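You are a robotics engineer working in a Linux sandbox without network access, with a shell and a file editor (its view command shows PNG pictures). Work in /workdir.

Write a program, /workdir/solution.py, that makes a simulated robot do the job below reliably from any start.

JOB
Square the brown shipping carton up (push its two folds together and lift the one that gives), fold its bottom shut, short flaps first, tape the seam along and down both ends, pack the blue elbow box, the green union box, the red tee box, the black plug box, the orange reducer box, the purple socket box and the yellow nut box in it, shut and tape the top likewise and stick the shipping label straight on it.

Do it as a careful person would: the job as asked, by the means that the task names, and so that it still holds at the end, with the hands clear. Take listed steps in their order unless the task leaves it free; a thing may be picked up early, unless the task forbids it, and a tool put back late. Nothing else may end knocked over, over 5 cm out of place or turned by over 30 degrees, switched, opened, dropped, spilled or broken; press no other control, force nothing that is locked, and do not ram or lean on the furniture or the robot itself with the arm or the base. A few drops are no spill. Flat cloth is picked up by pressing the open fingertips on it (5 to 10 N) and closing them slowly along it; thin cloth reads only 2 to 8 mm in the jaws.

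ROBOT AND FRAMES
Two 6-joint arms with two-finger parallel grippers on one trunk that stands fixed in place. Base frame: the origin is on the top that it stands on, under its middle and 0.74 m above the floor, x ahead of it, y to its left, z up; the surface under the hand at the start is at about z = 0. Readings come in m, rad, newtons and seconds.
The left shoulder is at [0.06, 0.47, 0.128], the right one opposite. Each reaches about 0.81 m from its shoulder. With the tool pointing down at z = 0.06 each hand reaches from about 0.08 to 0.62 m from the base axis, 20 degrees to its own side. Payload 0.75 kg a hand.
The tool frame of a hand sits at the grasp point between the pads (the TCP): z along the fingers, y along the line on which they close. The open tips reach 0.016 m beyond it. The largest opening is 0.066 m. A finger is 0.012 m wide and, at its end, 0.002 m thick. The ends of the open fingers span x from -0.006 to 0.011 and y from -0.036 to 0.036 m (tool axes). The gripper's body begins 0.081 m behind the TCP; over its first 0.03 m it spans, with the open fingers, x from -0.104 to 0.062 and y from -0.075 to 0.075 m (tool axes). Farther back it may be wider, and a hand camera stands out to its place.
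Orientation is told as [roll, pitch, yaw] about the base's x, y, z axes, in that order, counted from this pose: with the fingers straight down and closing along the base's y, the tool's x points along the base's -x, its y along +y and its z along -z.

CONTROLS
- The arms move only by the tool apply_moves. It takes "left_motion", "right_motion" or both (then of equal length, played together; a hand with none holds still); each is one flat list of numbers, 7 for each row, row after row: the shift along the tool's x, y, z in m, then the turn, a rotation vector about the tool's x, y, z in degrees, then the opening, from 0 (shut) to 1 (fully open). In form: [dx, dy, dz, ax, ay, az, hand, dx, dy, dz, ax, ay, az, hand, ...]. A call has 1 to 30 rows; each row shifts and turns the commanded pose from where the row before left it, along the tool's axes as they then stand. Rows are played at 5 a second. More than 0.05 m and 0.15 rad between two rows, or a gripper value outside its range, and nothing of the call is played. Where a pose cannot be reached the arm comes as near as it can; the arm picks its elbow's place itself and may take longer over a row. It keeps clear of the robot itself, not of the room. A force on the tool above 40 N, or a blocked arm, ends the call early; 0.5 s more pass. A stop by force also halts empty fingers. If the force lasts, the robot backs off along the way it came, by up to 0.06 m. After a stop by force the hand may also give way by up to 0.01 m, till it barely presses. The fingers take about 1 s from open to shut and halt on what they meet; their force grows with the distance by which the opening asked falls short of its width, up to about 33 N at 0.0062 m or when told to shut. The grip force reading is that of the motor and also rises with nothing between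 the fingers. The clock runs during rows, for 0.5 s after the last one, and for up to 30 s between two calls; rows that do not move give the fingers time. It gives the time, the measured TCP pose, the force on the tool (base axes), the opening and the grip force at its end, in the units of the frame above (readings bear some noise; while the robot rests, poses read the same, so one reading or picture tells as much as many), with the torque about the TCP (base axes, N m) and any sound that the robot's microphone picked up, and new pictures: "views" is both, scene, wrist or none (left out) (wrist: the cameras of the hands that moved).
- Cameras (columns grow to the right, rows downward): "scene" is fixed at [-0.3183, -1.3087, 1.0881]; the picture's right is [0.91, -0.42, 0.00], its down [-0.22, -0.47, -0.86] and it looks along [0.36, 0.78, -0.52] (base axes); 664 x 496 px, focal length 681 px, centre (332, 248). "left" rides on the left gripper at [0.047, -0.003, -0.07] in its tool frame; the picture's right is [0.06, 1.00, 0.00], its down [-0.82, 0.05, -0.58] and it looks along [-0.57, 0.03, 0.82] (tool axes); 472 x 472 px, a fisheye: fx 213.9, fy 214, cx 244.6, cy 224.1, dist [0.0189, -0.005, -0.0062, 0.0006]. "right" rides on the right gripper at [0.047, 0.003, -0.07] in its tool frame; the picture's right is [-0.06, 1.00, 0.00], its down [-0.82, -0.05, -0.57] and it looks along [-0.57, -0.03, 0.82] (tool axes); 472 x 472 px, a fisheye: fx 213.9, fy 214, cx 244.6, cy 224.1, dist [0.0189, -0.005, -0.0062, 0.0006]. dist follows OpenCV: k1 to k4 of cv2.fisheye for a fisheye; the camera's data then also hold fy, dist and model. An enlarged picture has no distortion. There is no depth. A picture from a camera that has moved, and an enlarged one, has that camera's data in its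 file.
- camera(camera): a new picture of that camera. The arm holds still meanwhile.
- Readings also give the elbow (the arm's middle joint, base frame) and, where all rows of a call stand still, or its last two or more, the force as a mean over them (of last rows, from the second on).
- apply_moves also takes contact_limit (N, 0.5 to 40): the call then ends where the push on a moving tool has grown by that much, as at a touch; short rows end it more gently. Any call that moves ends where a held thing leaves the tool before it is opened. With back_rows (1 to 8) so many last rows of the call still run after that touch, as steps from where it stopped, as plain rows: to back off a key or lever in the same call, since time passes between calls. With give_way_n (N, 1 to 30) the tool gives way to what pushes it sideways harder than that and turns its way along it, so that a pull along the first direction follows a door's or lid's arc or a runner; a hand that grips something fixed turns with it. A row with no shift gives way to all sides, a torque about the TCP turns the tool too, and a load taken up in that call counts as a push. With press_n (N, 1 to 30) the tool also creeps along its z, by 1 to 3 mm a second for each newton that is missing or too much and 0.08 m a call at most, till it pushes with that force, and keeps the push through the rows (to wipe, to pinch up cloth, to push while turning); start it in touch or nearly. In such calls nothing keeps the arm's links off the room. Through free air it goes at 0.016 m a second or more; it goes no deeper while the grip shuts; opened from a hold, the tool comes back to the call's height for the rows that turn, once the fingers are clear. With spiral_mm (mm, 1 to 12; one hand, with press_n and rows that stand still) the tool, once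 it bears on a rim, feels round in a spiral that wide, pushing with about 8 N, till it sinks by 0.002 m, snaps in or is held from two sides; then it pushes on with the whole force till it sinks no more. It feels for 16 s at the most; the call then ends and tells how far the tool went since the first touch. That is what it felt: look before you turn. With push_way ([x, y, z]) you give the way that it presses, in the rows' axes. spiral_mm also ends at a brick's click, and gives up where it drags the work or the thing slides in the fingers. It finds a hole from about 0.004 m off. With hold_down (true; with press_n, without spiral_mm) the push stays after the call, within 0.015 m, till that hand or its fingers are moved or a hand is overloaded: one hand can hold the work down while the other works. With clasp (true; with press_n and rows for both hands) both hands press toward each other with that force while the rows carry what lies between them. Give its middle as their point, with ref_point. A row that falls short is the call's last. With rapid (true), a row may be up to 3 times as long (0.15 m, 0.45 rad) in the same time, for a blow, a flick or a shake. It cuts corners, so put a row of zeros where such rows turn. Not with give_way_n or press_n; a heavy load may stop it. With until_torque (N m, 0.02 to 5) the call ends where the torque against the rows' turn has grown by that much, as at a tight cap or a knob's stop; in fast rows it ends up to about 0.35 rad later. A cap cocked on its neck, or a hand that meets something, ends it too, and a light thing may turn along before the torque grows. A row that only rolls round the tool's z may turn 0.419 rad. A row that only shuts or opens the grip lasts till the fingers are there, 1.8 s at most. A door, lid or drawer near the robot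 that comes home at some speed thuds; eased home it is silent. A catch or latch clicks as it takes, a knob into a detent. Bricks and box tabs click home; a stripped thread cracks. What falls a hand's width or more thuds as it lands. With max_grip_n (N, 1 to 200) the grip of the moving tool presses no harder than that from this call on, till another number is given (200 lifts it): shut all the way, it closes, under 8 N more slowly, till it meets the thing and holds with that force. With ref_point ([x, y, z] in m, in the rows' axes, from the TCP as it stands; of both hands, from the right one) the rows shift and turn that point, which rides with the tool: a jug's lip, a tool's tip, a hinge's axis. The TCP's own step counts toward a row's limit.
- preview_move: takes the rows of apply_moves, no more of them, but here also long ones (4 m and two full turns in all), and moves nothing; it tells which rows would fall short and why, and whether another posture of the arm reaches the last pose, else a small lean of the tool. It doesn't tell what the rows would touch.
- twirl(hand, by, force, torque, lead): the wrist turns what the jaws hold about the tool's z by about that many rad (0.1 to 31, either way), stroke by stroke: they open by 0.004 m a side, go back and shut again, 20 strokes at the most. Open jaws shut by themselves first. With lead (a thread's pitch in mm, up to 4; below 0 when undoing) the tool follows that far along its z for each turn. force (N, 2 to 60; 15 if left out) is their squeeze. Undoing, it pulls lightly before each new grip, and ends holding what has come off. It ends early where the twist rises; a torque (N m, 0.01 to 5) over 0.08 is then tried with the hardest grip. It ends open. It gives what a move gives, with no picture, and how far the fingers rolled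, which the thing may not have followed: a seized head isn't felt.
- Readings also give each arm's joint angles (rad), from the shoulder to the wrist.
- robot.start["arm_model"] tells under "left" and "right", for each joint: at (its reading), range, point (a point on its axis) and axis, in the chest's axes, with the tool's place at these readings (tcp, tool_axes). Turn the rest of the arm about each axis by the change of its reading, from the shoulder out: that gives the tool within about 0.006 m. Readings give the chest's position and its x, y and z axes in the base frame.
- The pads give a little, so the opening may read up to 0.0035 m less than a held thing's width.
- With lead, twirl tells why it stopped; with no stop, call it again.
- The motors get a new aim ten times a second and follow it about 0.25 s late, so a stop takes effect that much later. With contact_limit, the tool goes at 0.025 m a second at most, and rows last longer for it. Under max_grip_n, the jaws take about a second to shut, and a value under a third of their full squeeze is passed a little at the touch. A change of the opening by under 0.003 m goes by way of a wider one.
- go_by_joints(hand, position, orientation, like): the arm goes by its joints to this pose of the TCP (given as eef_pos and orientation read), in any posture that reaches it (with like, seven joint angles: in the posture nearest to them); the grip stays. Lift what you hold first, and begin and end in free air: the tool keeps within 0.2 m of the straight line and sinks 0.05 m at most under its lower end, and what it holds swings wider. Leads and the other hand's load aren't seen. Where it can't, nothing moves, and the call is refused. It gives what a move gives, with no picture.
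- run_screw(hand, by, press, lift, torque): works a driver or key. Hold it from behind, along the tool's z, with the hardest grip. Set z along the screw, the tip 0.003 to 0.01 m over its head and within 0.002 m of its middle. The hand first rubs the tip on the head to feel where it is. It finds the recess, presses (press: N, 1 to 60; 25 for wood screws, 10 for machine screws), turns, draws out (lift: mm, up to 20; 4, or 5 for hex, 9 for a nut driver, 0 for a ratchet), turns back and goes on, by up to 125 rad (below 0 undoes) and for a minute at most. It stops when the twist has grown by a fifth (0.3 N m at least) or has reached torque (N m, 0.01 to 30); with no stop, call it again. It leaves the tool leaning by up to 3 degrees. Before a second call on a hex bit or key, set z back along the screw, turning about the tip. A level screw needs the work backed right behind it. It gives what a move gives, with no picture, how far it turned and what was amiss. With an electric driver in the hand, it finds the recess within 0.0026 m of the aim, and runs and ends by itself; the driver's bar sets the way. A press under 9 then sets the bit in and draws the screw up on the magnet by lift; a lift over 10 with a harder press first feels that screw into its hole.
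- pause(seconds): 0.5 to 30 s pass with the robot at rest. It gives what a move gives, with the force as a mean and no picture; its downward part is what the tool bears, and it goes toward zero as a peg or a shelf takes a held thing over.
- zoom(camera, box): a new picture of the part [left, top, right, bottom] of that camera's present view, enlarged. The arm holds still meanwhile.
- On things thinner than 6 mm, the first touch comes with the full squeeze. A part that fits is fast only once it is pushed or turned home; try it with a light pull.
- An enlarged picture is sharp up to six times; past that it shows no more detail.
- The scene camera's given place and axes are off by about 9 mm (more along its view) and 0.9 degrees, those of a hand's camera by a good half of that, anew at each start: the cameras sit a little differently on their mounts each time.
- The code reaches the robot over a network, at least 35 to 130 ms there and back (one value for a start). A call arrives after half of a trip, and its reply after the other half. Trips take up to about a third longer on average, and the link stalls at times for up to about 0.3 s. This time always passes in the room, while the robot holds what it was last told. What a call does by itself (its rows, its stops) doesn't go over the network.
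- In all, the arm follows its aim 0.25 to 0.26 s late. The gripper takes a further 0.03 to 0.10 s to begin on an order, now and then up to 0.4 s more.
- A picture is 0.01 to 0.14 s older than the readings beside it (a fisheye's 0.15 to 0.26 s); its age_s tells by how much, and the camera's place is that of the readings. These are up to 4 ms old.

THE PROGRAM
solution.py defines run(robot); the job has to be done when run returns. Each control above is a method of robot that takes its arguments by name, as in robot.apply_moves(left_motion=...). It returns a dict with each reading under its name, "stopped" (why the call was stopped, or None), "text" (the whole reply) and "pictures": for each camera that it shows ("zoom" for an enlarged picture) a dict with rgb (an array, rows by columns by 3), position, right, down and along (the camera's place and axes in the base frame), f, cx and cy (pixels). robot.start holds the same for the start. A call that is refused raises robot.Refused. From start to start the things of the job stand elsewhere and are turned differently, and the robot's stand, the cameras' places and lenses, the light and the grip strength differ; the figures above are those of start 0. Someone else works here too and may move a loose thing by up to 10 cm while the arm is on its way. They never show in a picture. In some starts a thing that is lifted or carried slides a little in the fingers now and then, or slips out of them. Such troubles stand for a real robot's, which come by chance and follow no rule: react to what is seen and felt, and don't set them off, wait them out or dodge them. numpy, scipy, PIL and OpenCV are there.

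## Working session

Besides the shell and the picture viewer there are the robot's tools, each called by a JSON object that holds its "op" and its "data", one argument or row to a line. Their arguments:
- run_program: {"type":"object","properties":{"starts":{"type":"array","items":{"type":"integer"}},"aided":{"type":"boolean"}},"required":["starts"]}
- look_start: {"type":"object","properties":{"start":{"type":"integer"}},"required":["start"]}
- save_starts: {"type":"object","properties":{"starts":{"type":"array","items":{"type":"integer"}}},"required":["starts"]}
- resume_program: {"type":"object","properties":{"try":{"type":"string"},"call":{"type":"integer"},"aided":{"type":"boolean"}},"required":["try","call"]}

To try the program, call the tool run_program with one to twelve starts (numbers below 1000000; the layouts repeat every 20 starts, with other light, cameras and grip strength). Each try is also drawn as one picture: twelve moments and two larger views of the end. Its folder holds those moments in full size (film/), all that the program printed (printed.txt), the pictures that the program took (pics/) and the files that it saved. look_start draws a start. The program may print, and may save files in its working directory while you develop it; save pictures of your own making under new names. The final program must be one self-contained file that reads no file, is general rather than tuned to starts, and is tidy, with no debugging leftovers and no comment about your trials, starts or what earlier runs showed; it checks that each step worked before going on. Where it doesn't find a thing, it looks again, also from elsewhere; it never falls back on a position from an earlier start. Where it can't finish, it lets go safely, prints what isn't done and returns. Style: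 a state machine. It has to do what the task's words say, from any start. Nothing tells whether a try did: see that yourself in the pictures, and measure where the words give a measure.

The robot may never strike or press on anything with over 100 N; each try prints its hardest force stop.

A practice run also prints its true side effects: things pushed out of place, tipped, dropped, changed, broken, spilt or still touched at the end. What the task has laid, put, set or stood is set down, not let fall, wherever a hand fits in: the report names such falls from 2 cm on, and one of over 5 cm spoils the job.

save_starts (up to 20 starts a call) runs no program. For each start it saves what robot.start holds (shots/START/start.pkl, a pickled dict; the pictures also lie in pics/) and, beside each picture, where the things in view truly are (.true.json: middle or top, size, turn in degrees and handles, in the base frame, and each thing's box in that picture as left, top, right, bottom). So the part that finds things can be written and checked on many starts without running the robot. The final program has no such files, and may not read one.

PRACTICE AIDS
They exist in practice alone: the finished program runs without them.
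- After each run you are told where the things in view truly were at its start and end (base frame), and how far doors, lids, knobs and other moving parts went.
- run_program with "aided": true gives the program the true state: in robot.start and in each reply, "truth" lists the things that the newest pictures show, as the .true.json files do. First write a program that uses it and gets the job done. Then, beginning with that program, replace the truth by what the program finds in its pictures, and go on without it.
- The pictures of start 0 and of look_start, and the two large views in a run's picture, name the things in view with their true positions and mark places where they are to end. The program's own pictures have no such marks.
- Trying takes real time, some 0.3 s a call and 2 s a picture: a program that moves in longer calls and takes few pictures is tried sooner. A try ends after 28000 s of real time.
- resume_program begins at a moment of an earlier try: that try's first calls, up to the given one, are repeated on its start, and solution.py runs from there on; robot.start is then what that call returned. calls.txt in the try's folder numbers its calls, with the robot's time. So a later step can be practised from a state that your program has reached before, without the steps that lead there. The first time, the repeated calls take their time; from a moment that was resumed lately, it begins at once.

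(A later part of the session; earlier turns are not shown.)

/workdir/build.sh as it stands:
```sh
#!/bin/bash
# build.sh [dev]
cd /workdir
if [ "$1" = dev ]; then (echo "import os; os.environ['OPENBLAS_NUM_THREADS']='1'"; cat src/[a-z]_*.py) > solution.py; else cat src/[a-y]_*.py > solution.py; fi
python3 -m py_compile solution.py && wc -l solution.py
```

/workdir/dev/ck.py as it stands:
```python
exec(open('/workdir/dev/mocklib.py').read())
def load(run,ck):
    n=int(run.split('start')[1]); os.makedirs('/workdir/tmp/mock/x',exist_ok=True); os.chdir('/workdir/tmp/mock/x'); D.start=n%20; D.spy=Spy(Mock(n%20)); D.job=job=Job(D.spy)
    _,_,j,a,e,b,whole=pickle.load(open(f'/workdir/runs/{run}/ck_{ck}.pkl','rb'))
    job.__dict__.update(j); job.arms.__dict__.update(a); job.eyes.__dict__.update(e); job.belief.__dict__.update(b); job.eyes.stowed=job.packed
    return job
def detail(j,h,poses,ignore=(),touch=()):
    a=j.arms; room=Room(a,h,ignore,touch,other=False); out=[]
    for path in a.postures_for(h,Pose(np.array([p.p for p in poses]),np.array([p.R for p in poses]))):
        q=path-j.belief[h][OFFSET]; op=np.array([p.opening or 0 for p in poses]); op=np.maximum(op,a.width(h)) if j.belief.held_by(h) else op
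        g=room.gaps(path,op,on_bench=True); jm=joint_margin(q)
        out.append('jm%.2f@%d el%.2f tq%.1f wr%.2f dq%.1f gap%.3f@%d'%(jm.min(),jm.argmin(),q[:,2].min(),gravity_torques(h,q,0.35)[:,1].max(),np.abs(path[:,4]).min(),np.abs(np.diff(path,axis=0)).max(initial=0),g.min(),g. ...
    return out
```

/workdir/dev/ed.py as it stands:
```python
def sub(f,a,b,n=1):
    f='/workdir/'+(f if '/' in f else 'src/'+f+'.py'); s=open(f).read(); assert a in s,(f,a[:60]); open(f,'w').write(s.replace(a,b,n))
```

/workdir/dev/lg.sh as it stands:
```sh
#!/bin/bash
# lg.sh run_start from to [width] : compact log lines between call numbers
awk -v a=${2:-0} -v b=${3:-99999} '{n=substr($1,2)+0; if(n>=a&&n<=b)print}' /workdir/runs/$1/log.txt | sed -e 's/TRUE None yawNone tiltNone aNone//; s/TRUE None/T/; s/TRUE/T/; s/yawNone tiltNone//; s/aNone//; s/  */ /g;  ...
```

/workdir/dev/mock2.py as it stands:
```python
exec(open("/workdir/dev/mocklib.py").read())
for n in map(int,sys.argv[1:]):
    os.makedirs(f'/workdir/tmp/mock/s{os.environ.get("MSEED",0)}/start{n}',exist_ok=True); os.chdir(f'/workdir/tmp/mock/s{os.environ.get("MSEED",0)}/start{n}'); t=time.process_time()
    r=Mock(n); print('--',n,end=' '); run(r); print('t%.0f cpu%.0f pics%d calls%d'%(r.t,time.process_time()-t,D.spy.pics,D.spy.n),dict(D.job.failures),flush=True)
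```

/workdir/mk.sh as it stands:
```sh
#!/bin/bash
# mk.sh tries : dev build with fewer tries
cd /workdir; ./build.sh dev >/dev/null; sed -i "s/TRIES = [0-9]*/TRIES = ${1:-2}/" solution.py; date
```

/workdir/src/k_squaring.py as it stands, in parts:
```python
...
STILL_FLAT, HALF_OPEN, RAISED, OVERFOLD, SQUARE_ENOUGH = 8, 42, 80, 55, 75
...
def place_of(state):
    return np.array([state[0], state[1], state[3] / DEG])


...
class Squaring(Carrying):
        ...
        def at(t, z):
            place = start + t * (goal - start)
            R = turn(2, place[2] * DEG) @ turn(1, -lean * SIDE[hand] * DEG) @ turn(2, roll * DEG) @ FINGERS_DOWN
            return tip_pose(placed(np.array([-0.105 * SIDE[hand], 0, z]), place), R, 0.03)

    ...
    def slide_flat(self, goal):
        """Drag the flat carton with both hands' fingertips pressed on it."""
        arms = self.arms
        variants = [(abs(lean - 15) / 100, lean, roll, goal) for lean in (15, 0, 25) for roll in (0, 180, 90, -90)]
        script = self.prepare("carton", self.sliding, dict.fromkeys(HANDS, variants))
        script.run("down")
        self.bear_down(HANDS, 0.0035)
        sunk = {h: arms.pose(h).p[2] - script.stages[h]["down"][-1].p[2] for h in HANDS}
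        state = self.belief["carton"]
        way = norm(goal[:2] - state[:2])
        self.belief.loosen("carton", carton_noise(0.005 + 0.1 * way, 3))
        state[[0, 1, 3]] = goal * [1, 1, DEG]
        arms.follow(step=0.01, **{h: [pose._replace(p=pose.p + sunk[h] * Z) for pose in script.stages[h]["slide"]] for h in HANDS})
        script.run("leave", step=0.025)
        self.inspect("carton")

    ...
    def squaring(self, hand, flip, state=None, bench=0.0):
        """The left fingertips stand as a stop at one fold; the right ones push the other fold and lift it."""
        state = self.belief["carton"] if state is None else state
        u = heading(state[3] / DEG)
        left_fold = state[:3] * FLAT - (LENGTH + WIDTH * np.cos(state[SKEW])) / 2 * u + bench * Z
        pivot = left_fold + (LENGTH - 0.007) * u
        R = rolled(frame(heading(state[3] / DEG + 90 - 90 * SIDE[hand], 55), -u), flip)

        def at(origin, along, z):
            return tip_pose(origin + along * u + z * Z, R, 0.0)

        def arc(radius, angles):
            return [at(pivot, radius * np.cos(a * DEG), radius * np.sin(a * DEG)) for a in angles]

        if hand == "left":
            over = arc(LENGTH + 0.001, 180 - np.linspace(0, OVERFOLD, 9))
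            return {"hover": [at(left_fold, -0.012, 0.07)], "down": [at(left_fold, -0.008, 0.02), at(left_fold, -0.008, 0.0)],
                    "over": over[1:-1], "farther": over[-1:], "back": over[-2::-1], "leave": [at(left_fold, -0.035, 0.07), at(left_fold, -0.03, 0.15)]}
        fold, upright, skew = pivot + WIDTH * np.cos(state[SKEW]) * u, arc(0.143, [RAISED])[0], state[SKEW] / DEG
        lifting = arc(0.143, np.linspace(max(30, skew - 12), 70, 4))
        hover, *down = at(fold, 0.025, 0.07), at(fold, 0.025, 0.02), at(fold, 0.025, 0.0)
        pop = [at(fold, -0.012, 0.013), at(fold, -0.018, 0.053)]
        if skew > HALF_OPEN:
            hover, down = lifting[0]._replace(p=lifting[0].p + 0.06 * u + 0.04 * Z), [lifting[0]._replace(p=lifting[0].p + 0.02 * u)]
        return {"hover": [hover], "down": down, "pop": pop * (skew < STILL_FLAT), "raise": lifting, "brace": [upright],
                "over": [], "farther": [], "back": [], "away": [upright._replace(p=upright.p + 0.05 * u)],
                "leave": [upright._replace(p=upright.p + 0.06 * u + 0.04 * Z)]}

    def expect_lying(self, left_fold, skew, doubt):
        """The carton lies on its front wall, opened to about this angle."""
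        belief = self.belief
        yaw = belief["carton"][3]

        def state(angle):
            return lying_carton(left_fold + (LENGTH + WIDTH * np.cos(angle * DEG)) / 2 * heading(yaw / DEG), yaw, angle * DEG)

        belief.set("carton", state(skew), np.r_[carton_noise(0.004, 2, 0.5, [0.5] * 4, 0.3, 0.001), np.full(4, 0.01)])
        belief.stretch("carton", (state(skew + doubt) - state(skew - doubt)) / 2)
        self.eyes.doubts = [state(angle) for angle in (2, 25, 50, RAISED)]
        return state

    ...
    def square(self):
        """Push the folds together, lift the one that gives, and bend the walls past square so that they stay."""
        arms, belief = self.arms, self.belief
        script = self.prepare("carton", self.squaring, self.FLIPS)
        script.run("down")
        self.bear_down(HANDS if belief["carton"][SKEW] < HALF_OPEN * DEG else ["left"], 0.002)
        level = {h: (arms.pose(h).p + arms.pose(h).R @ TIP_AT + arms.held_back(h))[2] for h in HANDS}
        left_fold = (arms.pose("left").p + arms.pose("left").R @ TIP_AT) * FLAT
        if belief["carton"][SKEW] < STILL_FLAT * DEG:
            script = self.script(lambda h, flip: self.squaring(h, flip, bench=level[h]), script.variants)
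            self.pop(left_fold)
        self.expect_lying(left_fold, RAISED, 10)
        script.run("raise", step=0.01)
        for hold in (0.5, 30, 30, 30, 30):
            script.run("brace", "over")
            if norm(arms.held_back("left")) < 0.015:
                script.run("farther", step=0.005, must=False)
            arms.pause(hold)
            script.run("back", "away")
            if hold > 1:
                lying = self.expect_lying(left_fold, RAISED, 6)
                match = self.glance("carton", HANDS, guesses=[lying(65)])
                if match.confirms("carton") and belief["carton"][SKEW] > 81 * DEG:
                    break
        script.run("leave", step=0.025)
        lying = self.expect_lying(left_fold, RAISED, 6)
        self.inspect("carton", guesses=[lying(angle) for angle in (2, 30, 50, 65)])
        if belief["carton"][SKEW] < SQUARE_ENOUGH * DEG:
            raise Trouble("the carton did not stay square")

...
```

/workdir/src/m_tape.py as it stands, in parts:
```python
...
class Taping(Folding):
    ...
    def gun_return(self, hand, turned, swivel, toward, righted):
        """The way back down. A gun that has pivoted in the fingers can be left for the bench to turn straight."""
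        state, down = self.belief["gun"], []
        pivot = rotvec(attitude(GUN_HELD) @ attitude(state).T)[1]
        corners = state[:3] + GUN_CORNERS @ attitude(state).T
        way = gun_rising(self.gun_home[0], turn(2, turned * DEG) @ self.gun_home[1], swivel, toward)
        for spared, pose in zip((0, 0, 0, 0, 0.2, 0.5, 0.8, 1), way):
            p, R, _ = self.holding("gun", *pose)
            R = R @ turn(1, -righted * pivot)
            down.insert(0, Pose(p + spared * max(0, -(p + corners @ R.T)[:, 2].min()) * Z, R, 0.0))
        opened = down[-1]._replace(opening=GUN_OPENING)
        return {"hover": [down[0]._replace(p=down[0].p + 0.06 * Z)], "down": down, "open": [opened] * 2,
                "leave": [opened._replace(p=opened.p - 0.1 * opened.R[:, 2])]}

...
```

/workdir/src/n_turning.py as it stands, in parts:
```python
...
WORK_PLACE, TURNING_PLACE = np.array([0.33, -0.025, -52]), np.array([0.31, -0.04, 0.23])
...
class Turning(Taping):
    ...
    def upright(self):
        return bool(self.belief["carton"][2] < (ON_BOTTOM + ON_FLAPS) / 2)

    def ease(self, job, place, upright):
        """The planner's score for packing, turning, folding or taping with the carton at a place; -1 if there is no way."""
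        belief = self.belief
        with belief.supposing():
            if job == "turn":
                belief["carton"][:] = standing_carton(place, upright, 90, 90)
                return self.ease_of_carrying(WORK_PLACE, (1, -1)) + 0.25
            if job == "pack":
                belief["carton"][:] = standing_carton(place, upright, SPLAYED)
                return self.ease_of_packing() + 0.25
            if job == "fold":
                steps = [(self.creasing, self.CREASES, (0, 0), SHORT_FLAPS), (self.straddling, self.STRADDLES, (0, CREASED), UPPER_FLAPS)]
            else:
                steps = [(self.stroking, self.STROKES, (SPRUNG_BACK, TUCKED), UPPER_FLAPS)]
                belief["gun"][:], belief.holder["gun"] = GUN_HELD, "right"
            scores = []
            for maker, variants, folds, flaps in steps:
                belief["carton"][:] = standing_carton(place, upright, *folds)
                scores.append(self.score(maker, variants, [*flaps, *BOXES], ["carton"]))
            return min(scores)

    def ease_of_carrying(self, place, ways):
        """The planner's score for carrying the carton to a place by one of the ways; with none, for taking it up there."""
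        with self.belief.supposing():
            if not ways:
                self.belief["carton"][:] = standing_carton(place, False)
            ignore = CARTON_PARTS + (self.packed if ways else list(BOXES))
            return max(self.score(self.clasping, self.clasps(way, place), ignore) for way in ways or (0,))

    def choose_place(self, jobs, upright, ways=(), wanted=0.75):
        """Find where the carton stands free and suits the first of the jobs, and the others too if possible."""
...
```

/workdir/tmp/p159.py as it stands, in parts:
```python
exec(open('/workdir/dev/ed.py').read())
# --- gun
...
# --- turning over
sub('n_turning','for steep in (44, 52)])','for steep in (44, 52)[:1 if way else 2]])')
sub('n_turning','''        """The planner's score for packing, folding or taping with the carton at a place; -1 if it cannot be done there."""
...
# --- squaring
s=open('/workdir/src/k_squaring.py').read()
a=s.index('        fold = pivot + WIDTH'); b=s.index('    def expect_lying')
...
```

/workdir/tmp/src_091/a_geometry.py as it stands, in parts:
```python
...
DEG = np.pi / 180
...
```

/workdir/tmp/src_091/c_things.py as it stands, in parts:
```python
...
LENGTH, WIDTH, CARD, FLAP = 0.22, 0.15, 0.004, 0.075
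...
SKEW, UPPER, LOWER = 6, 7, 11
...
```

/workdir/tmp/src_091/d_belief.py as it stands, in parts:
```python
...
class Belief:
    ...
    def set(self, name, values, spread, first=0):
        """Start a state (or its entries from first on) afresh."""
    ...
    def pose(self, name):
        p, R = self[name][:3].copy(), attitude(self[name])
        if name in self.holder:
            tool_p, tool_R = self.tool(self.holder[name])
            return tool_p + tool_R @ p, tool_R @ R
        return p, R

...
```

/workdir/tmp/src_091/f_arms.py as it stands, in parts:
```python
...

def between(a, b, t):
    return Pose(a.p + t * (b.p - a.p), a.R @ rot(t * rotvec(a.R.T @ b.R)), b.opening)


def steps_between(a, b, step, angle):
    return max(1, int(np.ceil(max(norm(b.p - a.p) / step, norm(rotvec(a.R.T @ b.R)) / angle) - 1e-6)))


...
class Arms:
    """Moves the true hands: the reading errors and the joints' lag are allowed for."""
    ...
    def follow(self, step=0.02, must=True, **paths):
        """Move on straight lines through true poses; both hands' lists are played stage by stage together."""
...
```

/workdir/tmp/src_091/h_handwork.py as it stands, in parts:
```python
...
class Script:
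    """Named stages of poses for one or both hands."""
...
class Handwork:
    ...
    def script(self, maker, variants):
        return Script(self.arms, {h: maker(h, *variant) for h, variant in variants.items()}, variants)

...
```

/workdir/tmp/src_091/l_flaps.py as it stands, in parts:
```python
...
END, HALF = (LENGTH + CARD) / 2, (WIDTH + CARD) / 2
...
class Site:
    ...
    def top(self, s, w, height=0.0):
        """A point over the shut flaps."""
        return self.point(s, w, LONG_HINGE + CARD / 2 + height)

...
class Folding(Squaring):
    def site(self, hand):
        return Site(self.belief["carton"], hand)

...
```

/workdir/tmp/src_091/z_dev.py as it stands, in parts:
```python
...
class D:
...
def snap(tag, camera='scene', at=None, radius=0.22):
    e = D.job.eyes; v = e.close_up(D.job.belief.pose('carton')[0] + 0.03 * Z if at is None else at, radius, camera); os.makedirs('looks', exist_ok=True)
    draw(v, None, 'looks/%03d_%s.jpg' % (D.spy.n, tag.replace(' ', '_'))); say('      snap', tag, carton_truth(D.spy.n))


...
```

```bash
cd /workdir; python3 - <<'E'
exec(open('/workdir/dev/ed.py').read())
sub('n_turning','self.ease_of_carrying(WORK_PLACE, (1, -1)) + 0.25','self.ease_of_carrying(place, (1, -1)) + 0.2')
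E
cat > tmp/t1.py <<'E'
exec(open('/workdir/dev/ck.py').read())
seen=set()
for f in sorted(glob.glob('/workdir/runs/0[89][14]_start*/ck_*_turn_over.pkl')):
    run,ck=f.split('/')[-2],f.split('/')[-1][3:-4]
    if run in seen: continue
    seen.add(run); j=load(run,ck); t=time.time(); pl=place_of(j.belief['carton']); e=j.ease('turn',pl,False); out=''
    if e<0.35:
        try:
            g=j.choose_place(('turn',),False,(0,)); out='-> %s %.2f'%(g,j.ease('turn',g,False)); j.belief['carton'][[0,1,3]]=g*[1,1,DEG]
        except Trouble as x: out=str(x)
    try:
        g=j.choose_place(("fold", "tape", "pack"), True, (1, -1)); out+=' => %s %.2f %s'%(g,j.ease_of_carrying(g,(1,-1)),np.round([j.ease(x,g,True) for x in ("fold", "tape", "pack")],2))
    except Trouble as x: out+=str(x)
    print(run,pl,'%.2f'%e,out,'%.0fs'%(time.time()-t),flush=True)
E
python3 tmp/t1.py
```

```text
084_start20 [  0.3     0.002 -33.933] -0.80 -> [  0.33   0.02 -54.  ] 1.05 => [  0.33   0.   -38.  ] 0.69 [0.81 0.89 0.76] 9s
084_start22 [  0.345  -0.017 -39.031] -0.80 -> [  0.33   0.   -50.  ] 0.96 => [  0.33   0.   -42.  ] 0.60 [0.91 0.82 0.76] 5s
084_start23 [  0.311  -0.025 -53.08 ] 0.74  => [  0.31  -0.02 -42.  ] 0.62 [0.81 0.73 0.77] 7s
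084_start30 [  0.327  -0.037 -43.808] 0.90  => [  0.33  -0.02 -46.  ] 0.70 [0.83 0.79 0.76] 3s
084_start31 [  0.331  -0.026 -36.747] 0.47  => [  0.33  -0.02 -42.  ] 0.27 [0.98 0.9  0.76] 39s
084_start32 [  0.328  -0.017 -34.023] -0.80 -> [  0.33   0.   -54.  ] 0.97 => [  0.33   0.   -38.  ] 0.69 [0.82 0.9  0.76] 10s
084_start33 [  0.326  -0.037 -45.22 ] 0.90  => [  0.33  -0.02 -42.  ] 0.70 [0.98 0.9  0.76] 6s
084_start34 [  0.333  -0.008 -41.229] 0.55  => [  0.33   0.   -42.  ] 0.37 [0.95 0.72 0.76] 16s
084_start35 [  0.326  -0.033 -40.881] -0.80 -> [  0.33  -0.02 -54.  ] 0.83 => [  0.33  -0.02 -42.  ] 0.44 [0.98 0.9  0.76] 8s
084_start38 [  0.329  -0.016 -43.31 ] 0.27 -> [  0.33   0.   -54.  ] 0.93 => [  0.33   0.   -42.  ] 0.47 [0.96 0.72 0.76] 11s
084_start39 [  0.313  -0.05  -39.949] 0.60  => [  0.31  -0.02 -46.  ] 0.40 [0.82 0.78 0.76] 3s
091_start40 [  0.354   0.002 -42.338] 0.90  => [  0.33   0.   -38.  ] 0.70 [0.82 0.9  0.77] 8s
091_start42 [  0.313  -0.001 -42.349] 0.78  => [  0.33   0.   -42.  ] 0.58 [0.93 0.75 0.76] 4s
091_start43 [  0.306  -0.071 -40.856] 0.46  => [  0.31  -0.02 -46.  ] 0.26 [0.78 0.71 0.76] 34s
091_start44 [  0.314  -0.046 -36.782] 0.11 -> [  0.31  -0.02 -54.  ] 0.89 => [  0.31  -0.04 -50.  ] 0.69 [0.82 0.89 0.69] 17s
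091_start45 [  0.326  -0.041 -32.365] -0.80 -> [  0.33  -0.02 -54.  ] 0.97 => [  0.33  -0.02 -46.  ] 0.57 [0.82 0.75 0.76] 5s
091_start48 [  0.305  -0.003 -37.222] 0.27 -> [  0.31   0.   -54.  ] 0.97 => [  0.33   0.   -42.  ] 0.69 [0.97 0.73 0.76] 7s
091_start49 [  0.336  -0.03  -38.377] 0.70  => [  0.33  -0.02 -46.  ] 0.49 [0.83 0.79 0.76] 3s
091_start58 [  0.331  -0.001 -42.483] 0.67  => [  0.33   0.   -42.  ] 0.51 [0.96 0.71 0.76] 9s
091_start59 [  0.315  -0.052 -47.684] 0.90  => [  0.31  -0.02 -46.  ] 0.70 [0.82 0.79 0.77] 3s
```

```bash
cd /workdir; (MSEED=3 python3 dev/mock2.py 0 1 6 8 > tmp/mk_a.txt 2>&1 &  MSEED=3 python3 dev/mock2.py 11 12 14 5 > tmp/mk_b.txt 2>&1; wait); cut -c1-250 tmp/mk_a.txt tmp/mk_b.txt; ls runs/091_start51/ck_1[0-3]* runs/091_start45/ck_6[0-4]*; cat tmp/cfg.json
```

```text
-- 0 CRASH TypeError("can't multiply sequence by non-int of type 'numpy.bool'")
t3 cpu8 pics0 calls4 {}
-- 1 CRASH TypeError("can't multiply sequence by non-int of type 'numpy.bool'")
t5 cpu1 pics0 calls4 {}
-- 6 CRASH TypeError("can't multiply sequence by non-int of type 'numpy.bool'")
t3 cpu1 pics0 calls4 {}
-- 8 CRASH TypeError("can't multiply sequence by non-int of type 'numpy.bool'")
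t5 cpu31 pics0 calls4 {}
-- 11 CRASH TypeError("can't multiply sequence by non-int of type 'numpy.bool'")
t3 cpu2 pics0 calls4 {}
-- 12 CRASH TypeError("can't multiply sequence by non-int of type 'numpy.bool'")
t3 cpu5 pics0 calls4 {}
-- 14 CRASH TypeError("can't multiply sequence by non-int of type 'numpy.bool'")
t3 cpu6 pics0 calls4 {}
-- 5 CRASH TypeError("can't multiply sequence by non-int of type 'numpy.bool'")
t3 cpu2 pics0 calls4 {}
runs/091_start45/ck_608_take_gun.pkl
runs/091_start45/ck_618_tape.pkl
runs/091_start45/ck_643_return_gun.pkl
runs/091_start51/ck_123_square.pkl
{"truth":1,"snap":["peel","lay","draw","middle","tear"],"stop":[],"jolt":1,"seed":1}
```

```bash
cd /workdir; python3 - <<'E'
exec(open('/workdir/dev/ed.py').read())
sub('k_squaring','"pop": pop * (skew < STILL_FLAT), "raise": lifting, "brace": [upright],\n                "over": [],','"pop": pop if skew < STILL_FLAT else [], "raise": lifting,\n                "brace": [upright], "over": [],')
sub('k_squaring','''"farther": [], "back": [], "away": [upright._replace(p=upright.p + 0.05 * u)],''','''"farther": [], "back": [], "away": [upright._replace(p=upright.p + 0.05 * u)],''')
E
(MSEED=3 python3 dev/mock2.py 0 1 6 8 > tmp/mk_a.txt 2>&1 &  MSEED=3 python3 dev/mock2.py 11 12 14 5 > tmp/mk_b.txt 2>&1; wait); cut -c1-250 tmp/mk_a.txt tmp/mk_b.txt
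./mk.sh 5; cp runs/091_start51/ck_123_square.pkl tmp/resume_51.pkl; cp runs/091_start45/ck_618_tape.pkl tmp/resume_45.pkl; echo '{"truth":1,"snap":[],"stop":["fold"],"jolt":1,"seed":1}' > tmp/cfg.json
```

```text
-- 0 The carton is packed, sealed and labelled.
t1036 cpu41 pics213 calls384 {}
-- 1 The carton is packed, sealed and labelled.
t1064 cpu23 pics217 calls395 {}
-- 6 The carton is packed, sealed and labelled.
t1004 cpu15 pics195 calls362 {}
-- 8 The carton is packed, sealed and labelled.
t1052 cpu54 pics213 calls384 {}
-- 11 The carton is packed, sealed and labelled.
t1038 cpu20 pics202 calls371 {}
-- 12 The carton is packed, sealed and labelled.
t1006 cpu26 pics194 calls364 {}
-- 14 The carton is packed, sealed and labelled.
t1082 cpu31 pics217 calls402 {}
-- 5 The carton is packed, sealed and labelled.
t1029 cpu17 pics195 calls366 {}
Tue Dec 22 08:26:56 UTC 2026
```

{"op": "resume_program", "data": {
  "try": "091_start51",
  "call": 123,
  "aided": true
}}

```text
start 51: the program ran to its end; ended at 377 s after 65 calls; force stops 0; side effects: none; picture: runs/092_start51/film.png
truly, at the start (base frame, m): brown shipping carton middle [0.348, 0.081, 0.002], turned -84.0 degrees; blue elbow box middle [0.357, 0.284, 0.018], turned -81.0 degrees; brown shipping carton inside top [0.303, 0.077, 0.079], turned -84.0 degrees; green union box middle [0.266, 0.449, 0.018], turned -173.0 degrees; red tee box middle [0.135, 0.048, 0.018], turned 167.0 degrees; black plug box middle [0.233, 0.343, 0.018], turned 175.0 degrees; orange reducer box middle [0.547, 0.212, 0.018], turned -9.0 degrees; purple socket box middle [0.142, 0.165, 0.018], turned 52.0 degrees; yellow nut box middle [0.454, 0.305, 0.018], turned 163.0 degrees; shipping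 label middle [0.372, -0.276, 0.075], turned -101.0 degrees; red tape gun middle [0.455, -0.487, 0.029], turned 1.0 degrees; label feeder middle [0.398, -0.281, 0.038], turned -101.0 degrees; brown shipping carton right wall middle [0.366, -0.103, 0.004], turned to 2.0 degrees (shut 90.0, open 0.0); brown shipping carton right bottom flap middle [0.282, -0.111, 0.004], turned to -0.0 degrees (shut 90.0, open 0.0); brown shipping carton left wall middle [0.344, 0.116, 0.008], turned to 2.0 degrees (shut 90.0, open 0.0); brown shipping carton back wall middle [0.363, -0.068, 0.011], turned to 178.0 degrees (shut 90.0, open 0.0)
truly, at the end (base frame, m): brown shipping carton middle [0.265, -0.081, 0.127], turned -50.0 degrees; blue elbow box middle [0.384, 0.381, 0.018], turned -121.0 degrees; brown shipping carton inside top [0.324, -0.031, 0.171], turned -50.0 degrees; green union box middle [0.266, 0.449, 0.018], turned -173.0 degrees; red tee box middle [0.086, 0.1, 0.018], turned 0.0 degrees; black plug box middle [0.233, 0.343, 0.018], turned 175.0 degrees; orange reducer box middle [0.547, 0.212, 0.018], turned -9.0 degrees; purple socket box middle [0.118, 0.191, 0.018], turned 90.0 degrees; yellow nut box middle [0.454, 0.305, 0.018], turned 163.0 degrees; shipping label middle [0.372, -0.276, 0.075], turned -101.0 degrees; brown shipping carton left bottom flap middle [0.257, 0.048, 0.211], turned to 0.0 degrees (shut 90.0, open 0.0); brown shipping carton front bottom flap middle [0.266, -0.081, 0.215], turned to 0.2 degrees (shut 90.0, open 0.0); brown shipping carton back bottom flap middle [0.392, 0.006, 0.215], turned to 0.0 degrees (shut 90.0, open 0.0); brown shipping carton right bottom flap middle [0.401, -0.123, 0.211], turned to 0.0 degrees (shut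 90.0, open 0.0); brown shipping carton left wall middle [0.257, 0.048, 0.127], turned to 84.0 degrees (shut 90.0, open 0.0); brown shipping carton back wall middle [0.392, 0.006, 0.127], turned to 96.0 degrees (shut 90.0, open 0.0)
truly, parts that move: brown shipping carton right wall turns from 90 (shut) to 0 (open) degrees: 2 at the start, 2 to 135 on the way, 86.1 at the end; brown shipping carton right bottom flap turns from 90 (shut) to 0 (open) degrees: -0 at the start, -0 to -0 on the way, 0 at the end; brown shipping carton left wall turns from 90 (shut) to 0 (open) degrees: 2 at the start, 2 to 135 on the way, 84 at the end; brown shipping carton back wall turns from 90 (shut) to 0 (open) degrees: 178 at the start, 45 to 178 on the way, 96 at the end; brown shipping carton left top flap turns from 90 (shut) to 0 (open) degrees: 0 at the start, 0 to 0 on the way, 0 at the end; brown shipping carton left bottom flap turns from 90 (shut) to 0 (open) degrees: 0 at the start, 0 to 0 on the way, 0 at the end; brown shipping carton front top flap turns from 90 (shut) to 0 (open) degrees: 0 at the start, 0 to 0 on the way, 0 at the end; brown shipping carton front bottom flap turns from 90 (shut) to 0 (open) degrees: 0 at the start, 0 to 0.2 on the way, 0.2 at the end
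Not done: fold the bottom, tape the bottom, pack the boxes, fold the top, tape the top, stick the label on straight and flat
```

```bash
cd /workdir; dev/lg.sh 092_start51 120 200 150
```

```text
#123 t203 ===== square cpu 1 pics 0 real 0
#123 t203 go l 0.97 [False] q[-0.4 -0. 2.2 -0.8 0.9 0.3] r 0.82 [True] q[0.9 -0.2 2.4 -2.4 -0.4 0.5]
#128 t208 look lrs 0.3s car 296/303 
#128 t208 carton [272 40 6] [-100 90 0] sk2 up[0 0 0 0] | T [273 38 6] yaw-100.0 tilt0 a2 
#129 t211 down l[0 0 2] w0 r[-2 0 3] w0 T [273 38 6] yaw-100.0 tilt0 a2 
#130 t213 r[0 0 1] w0 T [273 38 6] yaw-100.0 tilt0 a2 
#131 t213 r[0 -1 0] w0 T [273 38 6] yaw-100.0 tilt0 a2 
#132 t214 r[-1 -1 0] w0 T [273 38 6] yaw-100.0 tilt0 a2 
#133 t215 r[-1 0 0] w0 T [273 40 6] yaw-100.0 tilt0 a2 
#134 t216 r[-2 0 0] w0 T [274 44 6] yaw-101.0 tilt0 a2 
#135 t217 r[-1 -2 -1] w0 T [274 46 6] yaw-100.0 tilt0 a2 
#136 t217 r[-1 -4 -3] w0 T [274 48 7] yaw-100.0 tilt1 a2 
#137 t220 r[-1 -1 0] w0 T [274 48 7] yaw-100.0 tilt1 a2 
#138 t221 r[-2 -7 -6] w0 T [275 48 7] yaw-100.0 tilt1 a2 
#139 t223 r[-1 -6 -5] w0 T [277 54 28] yaw-100.0 tilt1 a18 
#141 t223 look rs 1.1s car 158/168 blu 5/8 
#141 t223 carton [274 51 34] [-100 90 -1] sk16 up[0 0 0 0] | T [277 54 28] yaw-100.0 tilt1 a18 
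#142 t228 raise r[2 0 9] w0 T [286 98 76] yaw-100.0 tilt1 a72 
#143 t229 brace r[2 1 10] w0 T [288 110 80] yaw-100.0 tilt1 a82 
#144 t234 over l[1 3 0] w0 T [281 74 158] yaw-100.0 tilt48 a130 
#145 t236 farther l[4 7 -2] w0 T [280 65 166] yaw-101.0 tilt55 a135 
#147 t242 back l[2 4 0] w0 T [288 112 78] yaw-101.0 tilt0 a82 
#148 t244 away r[1 0 -2] w0 T [286 95 74] yaw-101.0 tilt0 a68 
#149 t246 brace r[1 2 10] w0 T [288 110 78] yaw-101.0 tilt0 a81 
#150 t250 over l[1 2 0] w0 T [281 73 158] yaw-100.0 tilt48 a131 
#151 t252 farther l[4 7 -2] w0 T [280 66 165] yaw-101.0 tilt54 a135 
#153 t288 back l[1 6 0] w0 T [289 112 78] yaw-100.0 tilt0 a81 
#154 t290 away r[1 -1 -1] w0 T [286 96 74] yaw-100.0 tilt0 a69 
#157 t290 look lrs 1.6s car 169/182 yel 7/13 
#157 t290 carton [283 95 78] [-100 90 0] sk68 up[0 0 1 0] | T [286 96 74] yaw-100.0 tilt0 a69 
#158 t293 brace r[-1 0 -1] w0 T [288 110 78] yaw-100.0 tilt0 a81 
#159 t298 over l[1 2 0] w0 T [282 72 158] yaw-100.0 tilt48 a130 
#160 t300 farther l[5 5 0] w0 T [283 62 166] yaw-102.0 tilt55 a135 
#162 t336 back l[0 2 1] w0 T [288 107 78] yaw-100.0 tilt0 a86 
#163 t338 away r[0 0 -3] w0 T [288 107 78] yaw-100.0 tilt0 a86 
#166 t338 look lrs 1.4s car 178/208 
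#166 t338 carton [287 106 81] [-100 90 -1] sk85 up[0 0 0 0] | T [288 107 78] yaw-100.0 tilt0 a86 
#167 t341 leave l[-1 1 0] w0 r[1 0 0] w0 T [289 107 78] yaw-100.0 tilt0 a86 
#167 t341 go l 0.88 q[-1. -0.2 1.6 0. 1.5 0. ] r 0.93 q[1.2 0.1 1.4 -0. 1.1 0. ]
#172 t348 look lrs 2.3s car 303/313 gre 19/28 yel 18/28 
#172 t348 carton [287 109 77] [-100 90 -1] sk86 up[0 0 0 1] | T [289 107 78] yaw-100.0 tilt0 a86 
#172 t348 ===== stand_up cpu 9 pics 14 real 170
#173 t354 go l 0.62 [False, 65] q[-2.1 -0.2 2.7 1.6 1.4 -0.9]
#177 t360 look ls 0.2s car 268/307 yel 6/10 
#177 t360 carton [288 109 78] [-100 90 -1] sk86 up[0 0 0 0] | T [289 107 78] yaw-100.0 tilt0 a86 
#178 t362 in l[0 1 2] w50 T [289 107 78] yaw-100.0 tilt0 a86 
#180 t369 swing l[1 0 -1] w3 T [330 -36 139] yaw-50.0 tilt88 a85 bB-2
#181 t370 down l[1 1 5] w3 T [329 -38 127] yaw-50.0 tilt90 a84 
#182 t372 open l[1 1 5] w45 T [328 -38 127] yaw-50.0 tilt90 a84 
#183 t374 leave l[0 -1 -1] w45 T [328 -38 127] yaw-50.0 tilt90 a84 
#183 t374 go l 0.99 q[-1.1 -0. 1.3 0. 1.3 0. ] r 0.98 q[1. -0.3 1.6 -0. 1.3 0. ]
#188 t377 found red [84 101 18] [-0. 0. -0.]
#188 t377 look lrs 1.4s car 377/406 red 29/43 
#188 t377 carton [330 -36 125] [-50 0 0] sk85 up[0 0 1 -1] | T [328 -38 127] yaw-50.0 tilt90 a84 
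#188 t377 ===== fold cpu 11 pics 19 real 207
#188 t377 END cpu 11 pics 19 real 207 {}
```

```bash
cd /workdir; python3 - <<'E'
exec(open('/workdir/dev/ed.py').read())
s=open('/workdir/src/k_squaring.py').read()
a=s.index('        fold, upright, skew = pivot'); b=s.index('    def expect_lying')
s=s[:a]+'''        fold, skew = pivot + WIDTH * np.cos(state[SKEW]) * u, state[SKEW] / DEG
        lifting = arc(0.143, np.linspace(max(30, skew - 12), RAISED, 5))
        on_edge, on_wall = lifting[-1], arc(0.128, [RAISED])[0]
        hover, *down = at(fold, 0.025, 0.07), at(fold, 0.025, 0.02), at(fold, 0.025, 0.0)
        if skew > HALF_OPEN:
            hover, down = shifted(lifting[0], 0.06 * u + 0.04 * Z), [shifted(lifting[0], 0.02 * u)]
        return {"hover": [hover], "down": down, "pop": [at(fold, -0.012, 0.013), at(fold, -0.018, 0.053)][:2 * (skew < STILL_FLAT)],
                "raise": lifting, "prop": [shifted(on_wall, 0.05 * u), on_wall], "over": [], "farther": [], "back": [],
                "away": [shifted(on_edge, 0.015 * Z), shifted(on_edge, 0.05 * u + 0.015 * Z)],
                "leave": [shifted(on_edge, 0.06 * u + 0.04 * Z)]}

'''+s[b:]
s=s.replace('''        script.run("raise", step=0.01)
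        for hold in (0.5, 30, 30, 30, 30):
            script.run("brace", "over")
''','''        for hold in (0.5, 30, 30, 30):
            script.run("prop" if hold > 1 else "raise", step=0.01)
            script.run("over")
''')
open('/workdir/src/k_squaring.py','w').write(s)
sub('f_arms','''def between(a, b, t):''','''def shifted(pose, shift):
    return pose._replace(p=pose.p + shift)


def between(a, b, t):''')
sub('m_tape','[down[0]._replace(p=down[0].p + 0.06 * Z)]','[shifted(down[0], 0.06 * Z)]')
sub('m_tape','[opened._replace(p=opened.p - 0.1 * opened.R[:, 2])]','[shifted(opened, -0.1 * opened.R[:, 2])]')
sub('k_squaring','[pose._replace(p=pose.p + sunk[h] * Z) for pose','[shifted(pose, sunk[h] * Z) for pose')
E
grep -n "_replace(p=" src/*.py | cut -c1-170
cat > dev/extra.py <<'E'
_follow = Arms.follow
def fine_run(self, *names, _run=Script.run, **k):
    for n in names:
        if n in ('climb', 'edge') and D.job.state == 'tape':
            a = self.arms
            for goal in self.stages['right'][n]:
                now = a.pose('right'); c = steps_between(now, goal, 0.008, 0.07)
                for i in range(1, c + 1):
                    D.stage = n; a.follow(step=0.008, right=[between(now, goal, i / c)])
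                snap(n, at=D.job.site('left').top(END, 0, -0.01), radius=0.09)
        else: _run(self, n, **k)
Script.run = fine_run
E
./mk.sh 5; echo '{"truth":1,"snap":[],"stop":["take_label","fold"],"jolt":1,"seed":1}' > tmp/cfg.json
```

```text
src/f_arms.py:14:    return pose._replace(p=pose.p + shift)
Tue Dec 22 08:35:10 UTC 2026
```

{"op": "resume_program", "data": {
  "try": "091_start45",
  "call": 618,
  "aided": true
}}

```text
start 45: the program ran to its end; ended at 1426 s after 226 calls; force stops 7, the hardest at 53 N; side effects: order carton front bottom is still touched; picture: runs/093_start45/film.png
truly, at the start (base frame, m): brown shipping carton middle [0.374, 0.078, 0.002], turned -87.0 degrees; blue elbow box middle [0.114, 0.024, 0.018], turned 70.0 degrees; brown shipping carton inside top [0.329, 0.076, 0.079], turned -87.0 degrees; green union box middle [0.146, 0.151, 0.018], turned -47.0 degrees; red tee box middle [0.539, 0.394, 0.018], turned -82.0 degrees; black plug box middle [0.371, 0.35, 0.018], turned -35.0 degrees; orange reducer box middle [0.14, 0.275, 0.018], turned 74.0 degrees; purple socket box middle [0.265, 0.276, 0.018], turned 42.0 degrees; yellow nut box middle [0.257, 0.497, 0.018], turned 90.0 degrees; shipping label middle [0.322, -0.246, 0.075], turned -90.0 degrees; red tape gun middle [0.351, -0.431, 0.029], turned 7.0 degrees; label feeder middle [0.348, -0.247, 0.038], turned -90.0 degrees; orange t-shirt middle [0.23, -0.793, 0.026]; brown shipping carton right top flap middle [0.467, -0.103, 0.004], turned to -0.0 degrees (shut 90.0, open 0.0); brown shipping carton back wall middle [0.38, -0.071, 0.011], turned to 178.0 degrees (shut 90.0, open 0.0); brown shipping carton left wall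 middle [0.372, 0.113, 0.008], turned to 2.0 degrees (shut 90.0, open 0.0)
truly, at the end (base frame, m): brown shipping carton middle [0.429, 0.266, 0.198], turned -2.0 degrees; blue elbow box middle [0.063, 0.121, 0.018], turned 59.0 degrees; green union box middle [0.154, 0.148, 0.018], turned -90.0 degrees; black plug box middle [0.362, 0.401, 0.018], turned 1.0 degrees; orange reducer box middle [0.093, 0.223, 0.018], turned 0.0 degrees; purple socket box middle [0.452, 0.386, 0.018], turned 118.0 degrees; yellow nut box middle [0.382, 0.163, 0.018], turned -3.0 degrees; shipping label middle [0.322, -0.246, 0.075], turned -90.0 degrees; brown shipping carton left bottom flap middle [0.357, 0.37, 0.193], turned to 58.1 degrees (shut 90.0, open 0.0); brown shipping carton back bottom flap middle [0.443, 0.438, 0.155], turned to -0.8 degrees (shut 90.0, open 0.0); brown shipping carton front bottom flap middle [0.432, 0.328, 0.261], turned to 0.6 degrees (shut 90.0, open 0.0); brown shipping carton left wall middle [0.323, 0.326, 0.144], turned to 87.6 degrees (shut 90.0, open 0.0); brown shipping carton back wall middle [0.44, 0.376, 0.091], turned to 92.4 degrees (shut 90.0, open 0.0); brown shipping carton right bottom flap middle [0.519, 0.368, 0.195], turned to 49.9 degrees (shut 90.0, open 0.0); brown shipping carton left top flap middle [0.32, 0.267, 0.083], turned to 0.1 degrees (shut 90.0, open 0.0); brown shipping carton right wall middle [0.546, 0.317, 0.144], turned to 87.6 degrees (shut 90.0, open 0.0)
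truly, parts that move: brown shipping carton right top flap turns from 90 (shut) to 0 (open) degrees: -0 at the start, -0 to 2.5 on the way, 1.3 at the end; brown shipping carton back wall turns from 90 (shut) to 0 (open) degrees: 178 at the start, 45 to 178 on the way, 92.4 at the end; brown shipping carton left wall turns from 90 (shut) to 0 (open) degrees: 2 at the start, 2 to 135 on the way, 87.6 at the end; brown shipping carton left bottom flap turns from 90 (shut) to 0 (open) degrees: 0 at the start, -0.9 to 100 on the way, 58.1 at the end; brown shipping carton left top flap turns from 90 (shut) to 0 (open) degrees: 0 at the start, 0 to 0.3 on the way, 0.1 at the end; brown shipping carton front bottom flap turns from 90 (shut) to 0 (open) degrees: 0 at the start, -4.7 to 4.8 on the way, 0.6 at the end; brown shipping carton front top flap turns from 90 (shut) to 0 (open) degrees: 0 at the start, -6.3 to 11.3 on the way, -0.9 at the end; brown shipping carton back bottom flap turns from 90 (shut) to 0 (open) degrees: 0 at the start, -3.9 to 2.9 on the way, -0.8 at the end
tape: the gun slipped out of the fingers
tape: the carton is not to be seen
tape: the carton is not to be seen
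take_gun: the gun is not to be seen
take_gun: the carton is not to be seen
take_gun: the carton is not to be seen
take_gun: the carton is not to be seen
take_gun: the carton is not to be seen
Not done: tape the top, stick the label on straight and flat
```

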